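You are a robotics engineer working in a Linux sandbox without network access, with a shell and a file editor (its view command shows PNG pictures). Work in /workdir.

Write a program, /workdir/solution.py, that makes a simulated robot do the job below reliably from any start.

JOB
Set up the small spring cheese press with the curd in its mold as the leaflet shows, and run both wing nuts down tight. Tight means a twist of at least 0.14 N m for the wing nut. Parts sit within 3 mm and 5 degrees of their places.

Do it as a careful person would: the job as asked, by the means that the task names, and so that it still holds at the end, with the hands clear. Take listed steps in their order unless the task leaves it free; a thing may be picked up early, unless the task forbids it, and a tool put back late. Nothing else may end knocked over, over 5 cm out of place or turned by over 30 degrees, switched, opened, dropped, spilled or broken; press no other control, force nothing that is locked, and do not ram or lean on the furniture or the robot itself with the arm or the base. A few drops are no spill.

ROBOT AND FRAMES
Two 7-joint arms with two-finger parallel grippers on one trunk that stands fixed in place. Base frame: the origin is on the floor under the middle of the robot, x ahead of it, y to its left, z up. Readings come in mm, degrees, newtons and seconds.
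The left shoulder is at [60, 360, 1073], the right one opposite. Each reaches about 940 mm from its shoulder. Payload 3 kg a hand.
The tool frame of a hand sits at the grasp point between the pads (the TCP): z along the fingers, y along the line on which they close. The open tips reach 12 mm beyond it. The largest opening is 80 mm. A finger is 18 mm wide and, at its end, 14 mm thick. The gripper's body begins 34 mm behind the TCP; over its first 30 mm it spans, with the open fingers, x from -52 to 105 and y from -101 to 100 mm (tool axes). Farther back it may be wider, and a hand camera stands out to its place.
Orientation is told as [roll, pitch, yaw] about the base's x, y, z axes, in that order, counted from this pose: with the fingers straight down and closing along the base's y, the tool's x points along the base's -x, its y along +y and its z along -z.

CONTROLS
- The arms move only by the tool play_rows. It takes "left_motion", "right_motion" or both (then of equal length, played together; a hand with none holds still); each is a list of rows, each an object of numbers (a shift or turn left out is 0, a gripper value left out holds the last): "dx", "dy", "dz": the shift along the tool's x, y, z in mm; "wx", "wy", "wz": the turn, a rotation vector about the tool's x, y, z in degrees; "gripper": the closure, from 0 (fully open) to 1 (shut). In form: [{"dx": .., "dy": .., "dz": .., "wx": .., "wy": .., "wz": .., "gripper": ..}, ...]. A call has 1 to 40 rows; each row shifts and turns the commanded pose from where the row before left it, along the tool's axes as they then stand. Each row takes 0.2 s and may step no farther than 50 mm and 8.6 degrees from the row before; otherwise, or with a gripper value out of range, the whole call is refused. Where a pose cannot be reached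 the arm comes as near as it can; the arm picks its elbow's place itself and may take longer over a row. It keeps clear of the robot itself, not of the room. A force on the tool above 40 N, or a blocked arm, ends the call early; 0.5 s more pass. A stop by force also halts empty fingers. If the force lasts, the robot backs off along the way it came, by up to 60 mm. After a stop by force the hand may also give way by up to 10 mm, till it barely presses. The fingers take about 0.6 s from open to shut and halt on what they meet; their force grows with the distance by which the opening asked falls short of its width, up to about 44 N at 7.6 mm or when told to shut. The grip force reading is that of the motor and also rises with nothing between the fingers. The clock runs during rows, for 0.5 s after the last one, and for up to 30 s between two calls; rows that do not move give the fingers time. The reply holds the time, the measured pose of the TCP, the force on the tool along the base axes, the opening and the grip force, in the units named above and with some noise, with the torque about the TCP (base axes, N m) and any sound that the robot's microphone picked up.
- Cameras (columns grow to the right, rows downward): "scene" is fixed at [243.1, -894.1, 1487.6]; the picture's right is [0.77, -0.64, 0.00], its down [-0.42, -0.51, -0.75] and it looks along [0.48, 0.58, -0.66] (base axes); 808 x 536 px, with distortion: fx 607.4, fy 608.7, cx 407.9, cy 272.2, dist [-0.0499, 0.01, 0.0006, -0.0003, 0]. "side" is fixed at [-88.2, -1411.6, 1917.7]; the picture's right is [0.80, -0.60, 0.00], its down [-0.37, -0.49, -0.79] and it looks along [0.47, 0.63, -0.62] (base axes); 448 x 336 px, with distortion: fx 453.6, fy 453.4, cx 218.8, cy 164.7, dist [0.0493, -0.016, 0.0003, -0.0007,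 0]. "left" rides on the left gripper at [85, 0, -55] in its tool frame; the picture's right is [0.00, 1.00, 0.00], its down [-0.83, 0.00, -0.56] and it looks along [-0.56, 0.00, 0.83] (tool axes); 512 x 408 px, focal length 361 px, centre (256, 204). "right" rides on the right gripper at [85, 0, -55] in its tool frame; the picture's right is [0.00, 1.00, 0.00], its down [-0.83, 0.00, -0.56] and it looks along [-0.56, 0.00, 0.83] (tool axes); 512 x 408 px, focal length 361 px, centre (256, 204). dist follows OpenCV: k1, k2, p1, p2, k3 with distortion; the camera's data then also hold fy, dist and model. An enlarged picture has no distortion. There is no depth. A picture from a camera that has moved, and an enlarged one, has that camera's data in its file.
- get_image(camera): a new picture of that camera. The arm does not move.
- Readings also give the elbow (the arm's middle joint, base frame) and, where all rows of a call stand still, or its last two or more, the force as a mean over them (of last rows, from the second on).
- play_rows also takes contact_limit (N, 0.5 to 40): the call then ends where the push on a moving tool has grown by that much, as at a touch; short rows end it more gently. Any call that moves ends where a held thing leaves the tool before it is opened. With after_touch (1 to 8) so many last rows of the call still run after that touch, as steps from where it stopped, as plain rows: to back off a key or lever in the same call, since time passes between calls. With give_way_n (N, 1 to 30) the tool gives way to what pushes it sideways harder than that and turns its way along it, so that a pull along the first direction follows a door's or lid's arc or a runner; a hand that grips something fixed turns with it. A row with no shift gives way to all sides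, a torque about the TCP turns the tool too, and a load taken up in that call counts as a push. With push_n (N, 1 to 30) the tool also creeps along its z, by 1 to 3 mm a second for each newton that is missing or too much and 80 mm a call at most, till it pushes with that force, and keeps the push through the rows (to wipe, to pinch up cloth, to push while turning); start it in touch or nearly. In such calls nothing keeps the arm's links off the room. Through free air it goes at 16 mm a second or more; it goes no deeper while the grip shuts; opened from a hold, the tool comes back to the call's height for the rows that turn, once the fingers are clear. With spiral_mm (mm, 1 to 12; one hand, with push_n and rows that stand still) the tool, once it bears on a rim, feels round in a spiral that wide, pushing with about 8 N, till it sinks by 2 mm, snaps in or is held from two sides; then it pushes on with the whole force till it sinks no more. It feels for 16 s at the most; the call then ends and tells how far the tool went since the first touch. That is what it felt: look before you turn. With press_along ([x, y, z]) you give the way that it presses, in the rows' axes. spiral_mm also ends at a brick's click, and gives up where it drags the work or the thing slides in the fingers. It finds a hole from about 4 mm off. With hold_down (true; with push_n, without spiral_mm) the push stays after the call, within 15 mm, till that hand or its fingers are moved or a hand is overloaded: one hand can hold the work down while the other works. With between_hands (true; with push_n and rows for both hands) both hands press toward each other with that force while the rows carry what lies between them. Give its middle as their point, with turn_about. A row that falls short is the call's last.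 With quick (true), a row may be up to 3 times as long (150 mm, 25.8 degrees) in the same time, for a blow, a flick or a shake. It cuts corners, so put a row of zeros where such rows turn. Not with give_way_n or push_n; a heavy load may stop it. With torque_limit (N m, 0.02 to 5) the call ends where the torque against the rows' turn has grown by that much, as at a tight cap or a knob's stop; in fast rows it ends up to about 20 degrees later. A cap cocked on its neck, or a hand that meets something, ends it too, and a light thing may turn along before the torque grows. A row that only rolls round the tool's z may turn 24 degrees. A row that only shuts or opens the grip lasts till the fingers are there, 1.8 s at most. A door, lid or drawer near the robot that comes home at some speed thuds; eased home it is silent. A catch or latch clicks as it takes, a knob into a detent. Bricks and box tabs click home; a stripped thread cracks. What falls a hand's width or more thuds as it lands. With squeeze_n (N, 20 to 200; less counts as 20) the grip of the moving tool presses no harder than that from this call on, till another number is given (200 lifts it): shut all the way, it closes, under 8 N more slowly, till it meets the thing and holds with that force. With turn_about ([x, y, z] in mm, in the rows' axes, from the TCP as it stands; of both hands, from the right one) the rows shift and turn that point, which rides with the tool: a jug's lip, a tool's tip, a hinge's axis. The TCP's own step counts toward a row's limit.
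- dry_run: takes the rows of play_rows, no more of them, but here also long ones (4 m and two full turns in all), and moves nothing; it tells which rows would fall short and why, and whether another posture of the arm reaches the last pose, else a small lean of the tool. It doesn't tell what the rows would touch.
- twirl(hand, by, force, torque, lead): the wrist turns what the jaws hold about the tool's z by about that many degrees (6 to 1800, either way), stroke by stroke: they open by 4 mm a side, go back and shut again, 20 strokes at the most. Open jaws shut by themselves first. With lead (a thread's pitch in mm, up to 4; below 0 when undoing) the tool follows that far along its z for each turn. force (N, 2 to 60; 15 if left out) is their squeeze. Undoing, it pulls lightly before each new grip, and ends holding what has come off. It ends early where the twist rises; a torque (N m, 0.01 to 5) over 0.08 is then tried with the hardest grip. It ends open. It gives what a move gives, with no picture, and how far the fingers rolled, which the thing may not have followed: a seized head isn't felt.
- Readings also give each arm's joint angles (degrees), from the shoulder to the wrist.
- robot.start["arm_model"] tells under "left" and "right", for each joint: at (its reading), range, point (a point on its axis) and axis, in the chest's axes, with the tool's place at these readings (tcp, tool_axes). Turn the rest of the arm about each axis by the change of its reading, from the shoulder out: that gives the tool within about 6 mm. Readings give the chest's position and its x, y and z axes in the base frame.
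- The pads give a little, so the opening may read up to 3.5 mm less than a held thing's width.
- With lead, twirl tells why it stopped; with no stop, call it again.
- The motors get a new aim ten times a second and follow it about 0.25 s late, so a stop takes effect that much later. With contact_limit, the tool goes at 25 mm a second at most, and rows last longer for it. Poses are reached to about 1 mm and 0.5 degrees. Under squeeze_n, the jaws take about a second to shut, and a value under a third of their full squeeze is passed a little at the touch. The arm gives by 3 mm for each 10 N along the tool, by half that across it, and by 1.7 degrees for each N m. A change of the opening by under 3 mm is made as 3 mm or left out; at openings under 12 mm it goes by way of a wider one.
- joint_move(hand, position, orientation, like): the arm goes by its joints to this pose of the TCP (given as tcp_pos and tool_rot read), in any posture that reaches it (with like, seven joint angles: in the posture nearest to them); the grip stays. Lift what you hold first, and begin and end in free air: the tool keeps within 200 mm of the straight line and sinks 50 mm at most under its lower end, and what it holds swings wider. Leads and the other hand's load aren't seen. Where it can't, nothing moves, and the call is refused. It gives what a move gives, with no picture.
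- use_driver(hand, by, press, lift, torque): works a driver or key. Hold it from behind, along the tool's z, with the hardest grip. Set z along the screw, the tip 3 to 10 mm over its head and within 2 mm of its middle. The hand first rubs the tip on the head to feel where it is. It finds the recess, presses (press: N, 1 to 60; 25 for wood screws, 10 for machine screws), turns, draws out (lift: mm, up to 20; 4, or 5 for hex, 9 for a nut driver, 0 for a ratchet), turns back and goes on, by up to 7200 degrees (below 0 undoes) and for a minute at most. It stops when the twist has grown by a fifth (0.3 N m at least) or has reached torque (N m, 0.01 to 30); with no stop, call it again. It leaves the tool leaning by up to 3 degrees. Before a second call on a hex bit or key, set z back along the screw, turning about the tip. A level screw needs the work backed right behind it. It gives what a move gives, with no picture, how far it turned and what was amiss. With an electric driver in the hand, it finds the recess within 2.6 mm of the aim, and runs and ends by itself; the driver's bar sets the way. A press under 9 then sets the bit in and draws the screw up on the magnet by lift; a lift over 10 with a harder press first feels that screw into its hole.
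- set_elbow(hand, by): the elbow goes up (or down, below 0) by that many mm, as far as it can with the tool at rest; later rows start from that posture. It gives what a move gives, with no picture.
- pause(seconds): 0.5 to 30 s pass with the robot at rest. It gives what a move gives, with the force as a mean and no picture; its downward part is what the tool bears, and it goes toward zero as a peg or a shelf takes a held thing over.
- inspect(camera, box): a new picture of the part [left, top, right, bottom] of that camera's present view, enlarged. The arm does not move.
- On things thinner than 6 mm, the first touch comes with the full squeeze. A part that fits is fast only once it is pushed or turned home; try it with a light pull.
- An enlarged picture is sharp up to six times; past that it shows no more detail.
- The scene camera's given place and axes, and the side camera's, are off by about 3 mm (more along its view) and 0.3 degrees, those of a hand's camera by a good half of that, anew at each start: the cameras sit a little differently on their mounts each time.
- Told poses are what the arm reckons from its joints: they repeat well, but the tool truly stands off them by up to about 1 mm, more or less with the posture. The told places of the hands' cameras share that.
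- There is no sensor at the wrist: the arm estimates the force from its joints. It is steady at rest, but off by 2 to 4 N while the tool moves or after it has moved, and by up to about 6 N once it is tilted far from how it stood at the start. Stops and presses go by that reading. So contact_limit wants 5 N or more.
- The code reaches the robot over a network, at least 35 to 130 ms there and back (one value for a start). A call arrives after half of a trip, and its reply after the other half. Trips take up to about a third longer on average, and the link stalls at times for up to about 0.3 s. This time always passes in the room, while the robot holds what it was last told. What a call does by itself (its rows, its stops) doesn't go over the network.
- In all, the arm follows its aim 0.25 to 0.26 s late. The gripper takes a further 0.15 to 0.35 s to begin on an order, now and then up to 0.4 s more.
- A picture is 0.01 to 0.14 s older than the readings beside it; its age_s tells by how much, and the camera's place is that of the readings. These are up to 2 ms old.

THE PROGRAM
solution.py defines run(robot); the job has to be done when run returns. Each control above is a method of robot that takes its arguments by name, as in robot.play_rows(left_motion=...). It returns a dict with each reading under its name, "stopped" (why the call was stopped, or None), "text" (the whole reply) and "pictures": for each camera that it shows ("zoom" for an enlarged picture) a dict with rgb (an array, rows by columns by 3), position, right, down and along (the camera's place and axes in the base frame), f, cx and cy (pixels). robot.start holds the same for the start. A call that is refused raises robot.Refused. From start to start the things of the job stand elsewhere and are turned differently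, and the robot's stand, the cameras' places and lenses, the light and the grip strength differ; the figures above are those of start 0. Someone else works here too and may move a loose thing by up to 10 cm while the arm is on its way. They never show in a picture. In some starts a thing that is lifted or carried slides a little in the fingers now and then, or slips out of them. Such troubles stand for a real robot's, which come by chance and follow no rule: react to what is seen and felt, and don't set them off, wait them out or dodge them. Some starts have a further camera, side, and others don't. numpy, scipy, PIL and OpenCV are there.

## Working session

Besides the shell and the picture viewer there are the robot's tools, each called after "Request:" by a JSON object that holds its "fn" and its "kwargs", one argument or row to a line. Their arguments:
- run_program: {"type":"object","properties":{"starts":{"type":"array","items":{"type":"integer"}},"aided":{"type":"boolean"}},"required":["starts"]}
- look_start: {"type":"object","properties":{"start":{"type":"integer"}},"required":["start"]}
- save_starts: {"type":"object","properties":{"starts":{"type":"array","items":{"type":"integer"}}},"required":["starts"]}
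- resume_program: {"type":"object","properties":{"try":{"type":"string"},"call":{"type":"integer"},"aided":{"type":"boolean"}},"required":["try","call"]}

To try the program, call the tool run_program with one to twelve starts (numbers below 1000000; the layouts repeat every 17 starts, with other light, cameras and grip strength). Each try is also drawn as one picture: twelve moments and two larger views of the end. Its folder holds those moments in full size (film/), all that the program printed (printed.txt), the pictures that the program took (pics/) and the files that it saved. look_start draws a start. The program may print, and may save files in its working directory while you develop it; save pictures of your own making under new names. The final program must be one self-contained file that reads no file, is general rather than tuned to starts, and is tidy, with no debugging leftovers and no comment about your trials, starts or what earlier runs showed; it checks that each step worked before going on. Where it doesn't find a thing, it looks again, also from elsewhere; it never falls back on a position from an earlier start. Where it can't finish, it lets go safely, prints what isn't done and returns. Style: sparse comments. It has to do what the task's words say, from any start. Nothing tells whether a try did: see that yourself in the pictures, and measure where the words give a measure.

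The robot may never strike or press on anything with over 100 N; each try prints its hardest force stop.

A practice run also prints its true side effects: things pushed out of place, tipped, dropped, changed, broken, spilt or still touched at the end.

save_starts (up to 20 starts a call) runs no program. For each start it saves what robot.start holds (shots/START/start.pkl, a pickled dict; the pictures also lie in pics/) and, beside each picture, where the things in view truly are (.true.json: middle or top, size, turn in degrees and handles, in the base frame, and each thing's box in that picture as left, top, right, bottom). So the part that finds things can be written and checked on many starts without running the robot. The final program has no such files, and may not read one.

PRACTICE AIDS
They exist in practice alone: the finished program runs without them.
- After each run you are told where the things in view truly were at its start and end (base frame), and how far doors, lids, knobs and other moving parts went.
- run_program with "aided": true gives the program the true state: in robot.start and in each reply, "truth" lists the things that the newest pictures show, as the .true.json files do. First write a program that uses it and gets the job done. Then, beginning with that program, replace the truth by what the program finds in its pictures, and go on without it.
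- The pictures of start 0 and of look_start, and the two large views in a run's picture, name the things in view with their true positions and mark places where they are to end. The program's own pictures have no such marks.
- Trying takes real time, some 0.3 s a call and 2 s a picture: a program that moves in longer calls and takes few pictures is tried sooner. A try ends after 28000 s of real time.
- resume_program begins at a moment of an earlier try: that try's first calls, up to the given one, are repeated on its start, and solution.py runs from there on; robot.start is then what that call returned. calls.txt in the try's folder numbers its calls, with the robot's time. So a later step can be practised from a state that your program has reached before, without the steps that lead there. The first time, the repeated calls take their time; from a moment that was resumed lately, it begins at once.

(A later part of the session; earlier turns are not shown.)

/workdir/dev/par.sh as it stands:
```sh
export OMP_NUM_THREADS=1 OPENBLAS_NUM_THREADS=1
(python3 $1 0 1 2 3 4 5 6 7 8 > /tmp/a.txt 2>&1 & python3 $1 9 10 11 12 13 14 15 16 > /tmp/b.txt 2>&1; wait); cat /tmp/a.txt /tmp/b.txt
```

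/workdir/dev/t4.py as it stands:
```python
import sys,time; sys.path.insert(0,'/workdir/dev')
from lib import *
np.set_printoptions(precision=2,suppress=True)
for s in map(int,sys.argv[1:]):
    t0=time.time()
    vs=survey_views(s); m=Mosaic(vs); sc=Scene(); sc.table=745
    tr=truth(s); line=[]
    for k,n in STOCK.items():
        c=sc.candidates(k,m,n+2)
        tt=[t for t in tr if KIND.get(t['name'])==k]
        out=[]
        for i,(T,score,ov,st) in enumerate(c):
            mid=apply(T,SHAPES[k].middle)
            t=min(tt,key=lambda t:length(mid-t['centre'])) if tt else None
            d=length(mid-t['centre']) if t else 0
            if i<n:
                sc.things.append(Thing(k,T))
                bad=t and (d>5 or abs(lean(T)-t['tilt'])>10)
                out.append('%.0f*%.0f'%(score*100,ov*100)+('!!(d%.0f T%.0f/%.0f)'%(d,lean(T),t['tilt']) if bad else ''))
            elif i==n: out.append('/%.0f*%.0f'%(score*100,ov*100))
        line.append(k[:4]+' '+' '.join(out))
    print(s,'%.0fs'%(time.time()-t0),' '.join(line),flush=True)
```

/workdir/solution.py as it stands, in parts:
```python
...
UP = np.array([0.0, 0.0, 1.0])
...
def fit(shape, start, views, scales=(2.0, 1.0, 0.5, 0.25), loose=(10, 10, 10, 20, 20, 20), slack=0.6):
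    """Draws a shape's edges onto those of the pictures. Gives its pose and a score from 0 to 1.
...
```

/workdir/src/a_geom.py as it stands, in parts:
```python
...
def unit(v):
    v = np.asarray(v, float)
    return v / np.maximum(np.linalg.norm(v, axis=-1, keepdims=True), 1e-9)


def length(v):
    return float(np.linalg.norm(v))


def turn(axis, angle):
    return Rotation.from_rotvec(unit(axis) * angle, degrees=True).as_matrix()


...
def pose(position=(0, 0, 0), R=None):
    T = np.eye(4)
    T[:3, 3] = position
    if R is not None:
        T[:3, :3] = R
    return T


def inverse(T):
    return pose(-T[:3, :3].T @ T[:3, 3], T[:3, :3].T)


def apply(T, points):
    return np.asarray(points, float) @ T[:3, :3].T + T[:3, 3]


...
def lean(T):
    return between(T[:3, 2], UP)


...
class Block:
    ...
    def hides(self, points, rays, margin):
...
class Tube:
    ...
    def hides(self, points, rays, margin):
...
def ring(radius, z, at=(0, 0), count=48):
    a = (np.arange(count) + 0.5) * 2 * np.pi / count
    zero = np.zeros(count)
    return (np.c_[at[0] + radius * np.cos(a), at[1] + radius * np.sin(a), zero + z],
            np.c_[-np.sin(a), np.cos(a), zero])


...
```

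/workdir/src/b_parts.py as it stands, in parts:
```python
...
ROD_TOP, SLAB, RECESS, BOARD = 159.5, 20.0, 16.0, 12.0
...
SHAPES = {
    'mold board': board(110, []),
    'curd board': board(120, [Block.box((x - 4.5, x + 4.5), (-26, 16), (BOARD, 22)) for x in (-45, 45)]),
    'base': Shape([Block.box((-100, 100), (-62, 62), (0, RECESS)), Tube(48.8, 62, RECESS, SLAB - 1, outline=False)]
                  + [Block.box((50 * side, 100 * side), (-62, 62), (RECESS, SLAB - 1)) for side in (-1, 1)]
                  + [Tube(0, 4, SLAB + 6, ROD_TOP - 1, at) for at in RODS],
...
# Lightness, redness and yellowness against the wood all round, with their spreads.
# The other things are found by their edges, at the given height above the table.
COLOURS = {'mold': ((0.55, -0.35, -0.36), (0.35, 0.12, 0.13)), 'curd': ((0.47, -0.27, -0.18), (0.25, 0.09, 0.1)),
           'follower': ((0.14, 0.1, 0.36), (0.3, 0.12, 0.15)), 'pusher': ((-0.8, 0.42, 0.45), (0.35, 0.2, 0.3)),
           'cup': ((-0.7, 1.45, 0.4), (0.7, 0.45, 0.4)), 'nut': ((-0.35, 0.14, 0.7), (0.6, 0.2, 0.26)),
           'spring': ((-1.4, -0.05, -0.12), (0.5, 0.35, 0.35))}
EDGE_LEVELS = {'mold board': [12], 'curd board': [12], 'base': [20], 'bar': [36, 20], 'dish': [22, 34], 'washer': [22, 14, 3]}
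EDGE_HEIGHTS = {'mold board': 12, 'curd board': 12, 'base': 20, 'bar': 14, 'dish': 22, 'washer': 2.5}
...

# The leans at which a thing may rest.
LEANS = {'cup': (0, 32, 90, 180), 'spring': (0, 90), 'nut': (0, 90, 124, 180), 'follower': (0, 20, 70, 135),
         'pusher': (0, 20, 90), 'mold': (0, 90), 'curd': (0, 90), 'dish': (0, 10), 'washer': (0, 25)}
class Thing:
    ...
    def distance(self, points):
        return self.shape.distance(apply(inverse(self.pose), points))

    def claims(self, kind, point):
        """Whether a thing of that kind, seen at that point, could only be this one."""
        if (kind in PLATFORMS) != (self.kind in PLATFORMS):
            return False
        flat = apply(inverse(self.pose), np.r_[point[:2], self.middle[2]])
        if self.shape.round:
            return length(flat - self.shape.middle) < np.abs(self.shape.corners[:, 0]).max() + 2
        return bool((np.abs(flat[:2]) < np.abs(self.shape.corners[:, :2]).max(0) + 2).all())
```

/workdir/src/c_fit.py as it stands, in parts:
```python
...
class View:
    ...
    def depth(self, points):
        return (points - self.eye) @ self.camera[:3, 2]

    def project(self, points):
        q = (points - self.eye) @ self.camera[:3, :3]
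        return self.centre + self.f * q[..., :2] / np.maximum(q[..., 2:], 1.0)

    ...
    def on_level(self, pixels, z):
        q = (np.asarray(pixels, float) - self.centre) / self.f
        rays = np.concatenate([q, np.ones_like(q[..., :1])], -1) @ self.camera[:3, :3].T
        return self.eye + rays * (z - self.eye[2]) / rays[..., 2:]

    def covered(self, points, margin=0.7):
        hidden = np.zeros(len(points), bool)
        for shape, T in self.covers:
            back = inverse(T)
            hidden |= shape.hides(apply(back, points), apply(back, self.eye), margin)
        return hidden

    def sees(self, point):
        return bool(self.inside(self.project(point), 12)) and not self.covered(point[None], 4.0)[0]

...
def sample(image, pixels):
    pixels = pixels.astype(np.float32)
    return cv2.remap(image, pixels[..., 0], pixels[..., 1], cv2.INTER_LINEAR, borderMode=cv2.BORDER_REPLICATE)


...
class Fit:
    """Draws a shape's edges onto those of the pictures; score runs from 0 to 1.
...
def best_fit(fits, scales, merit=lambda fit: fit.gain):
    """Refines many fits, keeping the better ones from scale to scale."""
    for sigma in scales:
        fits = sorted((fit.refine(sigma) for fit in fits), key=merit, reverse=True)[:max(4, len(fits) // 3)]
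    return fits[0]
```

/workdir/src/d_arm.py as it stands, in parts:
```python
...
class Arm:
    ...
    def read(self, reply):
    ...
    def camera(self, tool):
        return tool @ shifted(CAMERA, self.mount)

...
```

View /workdir/dev/v.png

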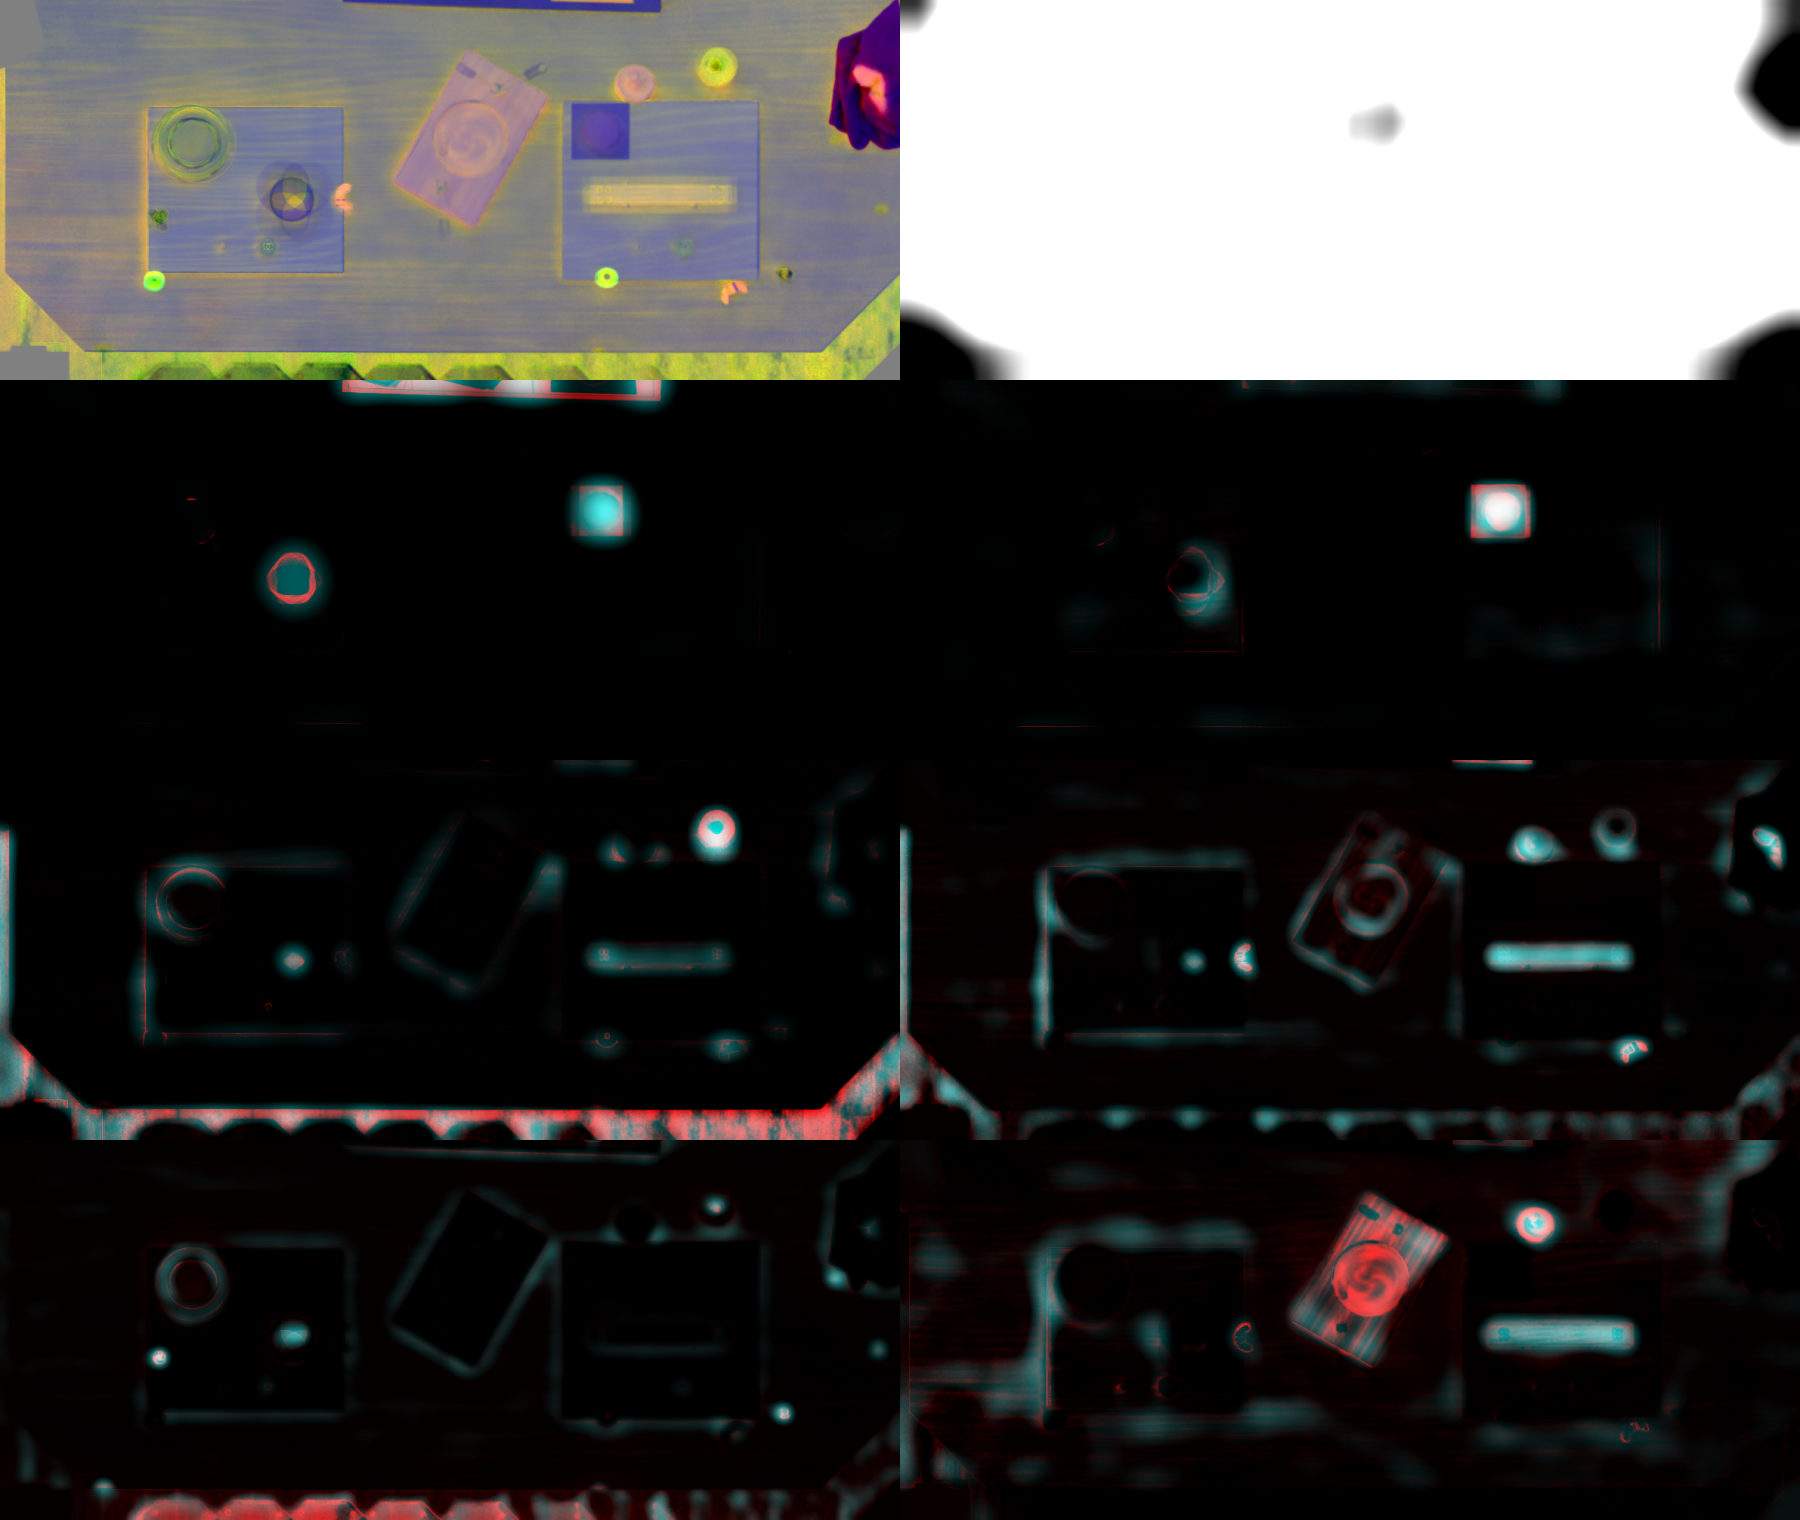

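```bash
cd /workdir; cat > src/e_find.py <<'E'


# ---------------------------------------------------------------- finding things

def likeness(kind, tones):
    mean, spread = COLOURS[kind]
    return np.exp(-0.5 * (((tones - np.float32(mean)) / np.float32(spread)) ** 2).sum(-1))


def colour_overlap(kind, T, views):
    """How well the patch of a kind's colour matches the outline of the thing."""
    if kind not in COLOURS:
        return 1.0
    shape, back = SHAPES[kind], inverse(T)
    middle = apply(T, shape.middle)
    grid = np.stack(np.meshgrid(*2 * [np.linspace(-1.25, 1.25, 28)]), -1).reshape(-1, 2) * shape.radius
    both, either = 0.0, 1e-6
    for view in views:
        points = middle + grid @ view.camera[:3, :2].T
        pixels = view.project(points)
        keep = view.inside(pixels) & ~view.covered(points)
        if keep.any():
            beyond = points[keep] + 2 * shape.radius * unit(points[keep] - view.eye)
            inside = shape.hides(apply(back, beyond), apply(back, view.eye), 0.0)
            coloured = np.minimum(likeness(kind, sample(view.tones, pixels[keep][None])[0]) / 0.15, 1)
            both, either = both + np.minimum(inside, coloured).sum(), either + np.maximum(inside, coloured).sum()
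    return both / either


def distance_inside(mask):
    return cv2.distanceTransform(mask.astype(np.uint8), cv2.DIST_L2, 5)


class Mosaic:
    """Plumb views laid together on level planes, one cell to the mm."""

    def __init__(self, views):
        self.views = views
        eyes = np.array([v.eye[:2] for v in views])
        self.origin = eyes.min(0) - 170
        self.size = (eyes.max(0) + 170 - self.origin).astype(int)
        self.trust = [self.weights(v) for v in views]
        self.layers = {}

    @staticmethod
    def weights(view):
        pixels = np.stack(np.meshgrid(*(np.arange(4, n, 8) for n in view.size)), -1)
        clear = ~view.covered(view.on_level(pixels.reshape(-1, 2), view.eye[2] - 300), 4.0).reshape(pixels.shape[:2])
        weight = clear * np.exp(-((pixels - view.centre) ** 2).sum(-1) / (0.42 * view.f) ** 2)
        weight[[0, -1]] = weight[:, [0, -1]] = 0
        return cv2.resize(weight.astype(np.float32), tuple(view.size))

    def flatten(self, view, image, z, cell=1):
        corners = np.float32([[0, 0], [1, 0], [1, 1], [0, 1]]) * view.size
        target = (view.on_level(corners, z)[:, :2] - self.origin) / cell
        H = cv2.getPerspectiveTransform(np.float32(corners), np.float32(target))
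        return cv2.warpPerspective(image, H, tuple(self.size // cell))

    def layer(self, z):
        """Mean colours and mean edge directions (as doubled angles) at a height."""
        z = round(z)
        if z not in self.layers:
            total, weights, ones = 0.0, 0.005, np.ones(3, np.float32)
            for view, trust in zip(self.views, self.trust):
                tones, weight = self.flatten(view, view.tones, z), self.flatten(view, trust, z)[..., None]
                gx, gy = (cv2.Sobel(cv2.GaussianBlur(tones, (0, 0), 0.8), cv2.CV_32F, d, 1 - d) for d in (1, 0))
                power = (gx * gx + gy * gy) @ ones + 0.08
                edges = [(gx * gx - gy * gy) @ ones / power, 2 * gx * gy @ ones / power]
                total, weights = total + weight * np.dstack([tones] + edges), weights + weight
            self.layers[z] = total / weights
        return self.layers[z]

    def sharpest_level(self, levels):
        """The height at which the views agree best."""
        details = [cv2.GaussianBlur(v.tones[..., 0], (0, 0), 1.5) - cv2.GaussianBlur(v.tones[..., 0], (0, 0), 5)
                   for v in self.views]
        details = [np.tanh(d / 0.02) * np.sqrt(t) for d, t in zip(details, self.trust)]

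        def agreement(z):
            flat = np.array([self.flatten(v, d, z, 3) for v, d in zip(self.views, details)])
            return (flat.sum(0) ** 2).sum() / (flat ** 2).sum()
        return max(levels, key=agreement)

    def table_top(self, table):
        """How far each cell lies inside the wooden top, clear of floor, leaflet and cloth."""
        tones = cv2.blur(self.layer(table + BOARD)[..., :3], (5, 5))
        wood = (np.abs(tones) < [0.75, 0.2, 0.24]).all(-1) & tones.any(-1)
        wood = np.pad(cv2.medianBlur(wood.astype(np.uint8), 15), 60)
        closed = (distance_inside(distance_inside(wood == 0) < 55) > 55).astype(np.uint8)
        cv2.floodFill(closed, None, (0, 0), 2)
        return distance_inside(closed != 2)[60:-60, 60:-60]

    def by_colour(self, kind, z):
        like = np.minimum(likeness(kind, self.layer(z)[..., :3]) / 0.3, 1)
        size = SHAPES[kind].radius
        return cv2.GaussianBlur(like, (0, 0), size / 2) - cv2.GaussianBlur(like, (0, 0), size * 1.2)

    def by_edges(self, kind, z, yaw):
        shape = SHAPES[kind]
        cell = 1 + int(shape.radius / 45)
        edges = cv2.resize(self.layer(z)[..., 3:], None, fx=1 / cell, fy=1 / cell, interpolation=cv2.INTER_AREA)
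        points, tangents = shape.edges(2000 * UP)
        top = np.abs(points[:, 2] - RIMS[kind][0]) < 2
        points, tangents = (a[top] @ turn(UP, yaw).T for a in (points, tangents))
        half = int(np.abs(points[:, :2]).max() / cell) + 3
        kernel = np.zeros((2 * half + 1, 2 * half + 1, 2), np.float32)
        doubled = 2 * np.arctan2(tangents[:, 0], -tangents[:, 1])
        x, y = np.round(points[:, :2] / cell + half).astype(int).T
        np.add.at(kernel, (y, x), np.c_[np.cos(doubled), np.sin(doubled)] / len(points))
        kernel = cv2.GaussianBlur(kernel, (0, 0), 0.6)
        match = sum(cv2.filter2D(edges[..., i], -1, kernel[..., i], borderType=cv2.BORDER_CONSTANT) for i in (0, 1))
        return cv2.resize(match, tuple(self.size))

    def spots(self, kind, table):
        """The likely places for a kind of thing, best first: point, turn, and the floor if that is told."""
        shape = SHAPES[kind]
        rim, floors = RIMS.get(kind, (0, []))
        yaws = [0] if shape.round else range(-180, 0, 3)
        maps = [((self.by_edges(kind, table + floor + rim, yaw), table + floor + rim, yaw, table + floor)
                 for floor in floors for yaw in yaws)]
        if kind in COLOURS:
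            z = table + 6 + 0.6 * shape.height
            maps.append([(self.by_colour(kind, z), z, 0, None)])
        on_top, apart = self.table_top(table) > 6, int(min(0.8 * shape.radius, 40))
        peaks = []
        for strength, z, yaw, floor in itertools.chain(*maps):
            highest = strength == cv2.dilate(strength, np.ones((apart, apart), np.uint8))
            for y, x in np.argwhere(highest & on_top & (strength > 0.1)):
                peaks.append((-strength[y, x], np.r_[self.origin + [x, y], z], yaw, floor))
        kept = []
        for _, point, yaw, floor in sorted(peaks, key=lambda p: p[0]):
            if all(length((point - other)[:2]) > apart for other in kept):
                kept.append(point)
                yield point, yaw, floor


def resting_poses(kind, point, floors, yaw=0.0):
    """The ways in which a thing may rest with its middle over a point."""
    shape = SHAPES[kind]
    for tilt, floor in itertools.product(LEANS.get(kind, [0]), floors):
        if kind not in LEANS or (shape.round and tilt % 180 == 0):
            yaws = [yaw]
        else:
            yaws = range(0, 360 if tilt % 180 else 180, 30 if tilt > 45 or not shape.round else 60)
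        for R in (turn(UP, y) @ turn([1, 0, 0], tilt) for y in yaws):
            position = np.r_[point[:2], 0] - R @ shape.middle
            position[2] = floor - (shape.corners @ R.T)[:, 2].min() if tilt else floor
            yield pose(position, R)


def identify(kind, starts, views):
    """The best pose of a thing from several guesses, and how well the pictures bear it out."""
    def merit(fit):
        return max(fit.gain, 0.01) * colour_overlap(kind, fit.pose, views) * (1.15 if lean(fit.pose) < 45 else 1)
    pixel = min(v.depth(starts[0][:3, 3]) / v.f for v in views)
    scales = [s for s in (3.0, 2.0, 1.2, 0.7, 0.4, 0.25) if s > 0.6 * pixel]
    best = best_fit([Fit(SHAPES[kind], T, views, (8, 8, 3, 8, 8, 12)) for T in starts], scales, merit)
    return best.pose, best.score * colour_overlap(kind, best.pose, views) ** 0.5


class Scene:
    """What is known to stand on the table."""

    def __init__(self):
        self.things, self.table = [], 0.0

    def all(self, kind):
        return [t for t in self.things if t.kind == kind]

    def floors(self, point, spread):
        """The heights of what lies under and round a point."""
        column = np.r_[point[:2], self.table] + np.vstack([np.zeros((1, 3)), ring(spread, 0, count=8)[0]])
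        heights = np.full(len(column), self.table)
        for thing in self.things:
            if thing.kind in PLATFORMS:
                top = thing.pose[2, 3] + RIMS[thing.kind][0]
                heights[thing.distance(column + (top - 6 - self.table) * UP) < 0] = top
        return heights

    def candidates(self, kind, mosaic, count):
        """Poses and scores of things of a kind that are not known yet, best first."""
        shape = SHAPES[kind]
        free = (spot for spot in mosaic.spots(kind, self.table) if not any(t.claims(kind, spot[0]) for t in self.things))
        found = []
        for point, yaw, floor in itertools.islice(free, count):
            views = sorted((v for v in mosaic.views if v.sees(point)), key=lambda v: length((v.eye - point)[:2]))
            if len(views) > 1:
                floors = [floor] if floor else np.unique(self.floors(point, 0.6 * shape.radius))
                found.append(identify(kind, list(resting_poses(kind, point, floors, yaw)), views[:3 if shape.radius < 60 else 5]))
        return sorted(found, key=lambda f: -f[1])
E
python3 - <<'E'
s=open('src/b_parts.py').read()
a=s.index('EDGE_LEVELS ='); b=s.index('# The leans')
s=s[:a]+'''
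# For things found by their edges: the height of the rim, and the floors they may stand on above the table.
RIMS = {'mold board': (BOARD, [0]), 'curd board': (BOARD, [0]), 'base': (SLAB, [0]), 'bar': (14, [22, 6]),
        'dish': (22, [0, BOARD]), 'mold': (60, [0, BOARD]), 'washer': (2.5, [20, BOARD, 0])}
PLATFORMS = ('mold board', 'curd board', 'base')

'''+s[b:]
s=s.replace("# The other things are found by their edges, at the given height above the table.\n","")
s=s.replace("        if (kind in PLATFORMS) != (self.kind in PLATFORMS):\n            return False\n","        if self.kind in PLATFORMS[:2] and kind not in PLATFORMS:\n            return False\n")
open('src/b_parts.py','w').write(s)
s=open('dev/t4.py').read()
s=s.replace("(T,score,ov,st)","(T,score)").replace("'%.0f*%.0f'%(score*100,ov*100)","'%.0f'%(score*100)").replace("'/%.0f*%.0f'%(score*100,ov*100)","'/%.0f'%(score*100)")
open('dev/t4.py','w').write(s)
E
sh dev/par.sh dev/t4.py
```

```text
0 18s mold 68 /58 curd 72 /45 base 54 /20 bar 59 /37 dish 52 /12 mold 65 /27 curd 37 /19 foll 46 /8 push 57 /30 cup 54 43 wash 58 56 /29 nut 29 28 /19 spri 37 34!!(d4 T85/0) /15
1 17s mold 70 /59 curd 79 /30 base 53 /25 bar 57 /33 dish 49 /14 mold 51 /30 curd 42 /2 foll 38 /11 push 36!!(d22 T95/0) /27 cup 48 48 /25 wash 67 54 /29 nut 26 23 /15 spri 25!!(d9 T86/0) 24 /17
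2 15s mold 73 /59 curd 74 /30 base 54 /28 bar 53 /31 dish 54 /12 mold 59 /37 curd 35 foll 35 /5 push 45 cup 53 53 wash 65 53 /28 nut 22 15!!(d273 T90/90) /12 spri 35!!(d5 T85/0) 33!!(d181 T70/0) /11
3 14s mold 72 /57 curd 73 /26 base 54 /22 bar 59 /31 dish 53 /14 mold 62 /29 curd 39 foll 43 /5 push 45 cup 44 38 wash 60 46 /27 nut 29 26 spri 35 23 /14
4 15s mold 65 /55 curd 70 /51 base 56 /20 bar 52 /37 dish 48 /11 mold 50 /34 curd 34 /27 foll 31 /5 push 11!!(d30 T92/0) cup 53 45 wash 56 56 /31 nut 25 17!!(d435 T72/90) /10 spri 28 20!!(d5 T85/90) /17
5 16s mold 73 /59 curd 73 /32 base 56 /22 bar 62 /30 dish 50 /12 mold 60 /40 curd 35 foll 40 /8 push 53 /43 cup 60 47 wash 59 51 /29 nut 35 33 /9 spri 34!!(d208 T110/0) 31 /30
6 15s mold 72 /60 curd 73 /36 base 54 /23 bar 57 /31 dish 51 /12 mold 62 /37 curd 38 foll 44 /7 push 51 cup 58 45 wash 66 56 /26 nut 23 17 /9 spri 37!!(d8 T86/0) 31!!(d378 T110/0) /27
7 16s mold 64 /57 curd 76 /57 base 54 /25 bar 60 /25 dish 51 /14 mold 54 /39 curd 39 foll 41 /12 push 43!!(d466 T110/0) /9 cup 52 45 wash 61 59 /28 nut 31 23 /11 spri 34 28 /15
8 15s mold 69 /61 curd 73 /42 base 57 /22 bar 61 /32 dish 57 /13 mold 63 /36 curd 44 /4 foll 43 /6 push 55 cup 57 52 wash 66 65 /30 nut 27 24 /14 spri 36 24 /14
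9 17s mold 71 /58 curd 71 /45 base 54 /21 bar 53 /32 dish 58 /12 mold 62 /24 curd 37 /3 foll 39 /18 push 9!!(d19 T20/0) cup 50 43 wash 65 52 /26 nut 30 22!!(d18 T85/90) /11 spri 20 15!!(d196 T84/0) /6
10 16s mold 74 /57 curd 69 /43 base 50 /21 bar 58 /35 dish 48 /12 mold 59 /28 curd 38 foll 42 /4 push 51 /14 cup 54 51 wash 67 53 /30 nut 26 23 /15 spri 27 22 /12
11 15s mold 74 /57 curd 76 /45 base 53 /24 bar 56 /31 dish 47 /12 mold 48 /33 curd 37 /25 foll 34 /7 push 44!!(d635 T110/0) /17 cup 48 39 wash 67 61 /26 nut 22 21 /16 spri 25 24 /11
12 14s mold 75 /46 curd 72 /47 base 46 /19 bar 57 /33 dish 53 /12 mold 63 /28 curd 34 foll 45 /5 push 8!!(d21 T15/0) cup 62 33 wash 68 67 /23 nut 32 20 spri 27 26 /12
13 15s mold 71 /56 curd 72 /49 base 52 /20 bar 58 /35 dish 41 /12 mold 48 /39 curd 35 /3 foll 40 /16 push 40 cup 43 36!!(d2 T13/0) wash 61 60 /22 nut 25 23 /18 spri 23 22 /15
14 15s mold 73 /61 curd 83 /47 base 54 /21 bar 62 /32 dish 43 /7 mold 56 /24 curd 65 /21 foll 48 /6 push 44 /39 cup 45 45 wash 58 56 /29 nut 32 17 /14 spri 28!!(d8 T102/0) 25 /14
15 15s mold 68 /44 curd 72 /44 base 55 /20 bar 61 /39 dish 42 /10 mold 46 /41 curd 43 /24 foll 44 /6 push 61 cup 62 40 wash 61 59 /23 nut 26 25 /15 spri 22 14!!(d5 T99/90) /14
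16 17s mold 79 /52 curd 66 /35 base 56 /20 bar 55 /34 dish 46 /14 mold 53 /30 curd 42 /27 foll 35 /7 push 50 /14 cup 56 42 wash 59 52 /23 nut 25 20!!(d378 T114/124) /20 spri 26!!(d120 T110/0) 25 /21
```

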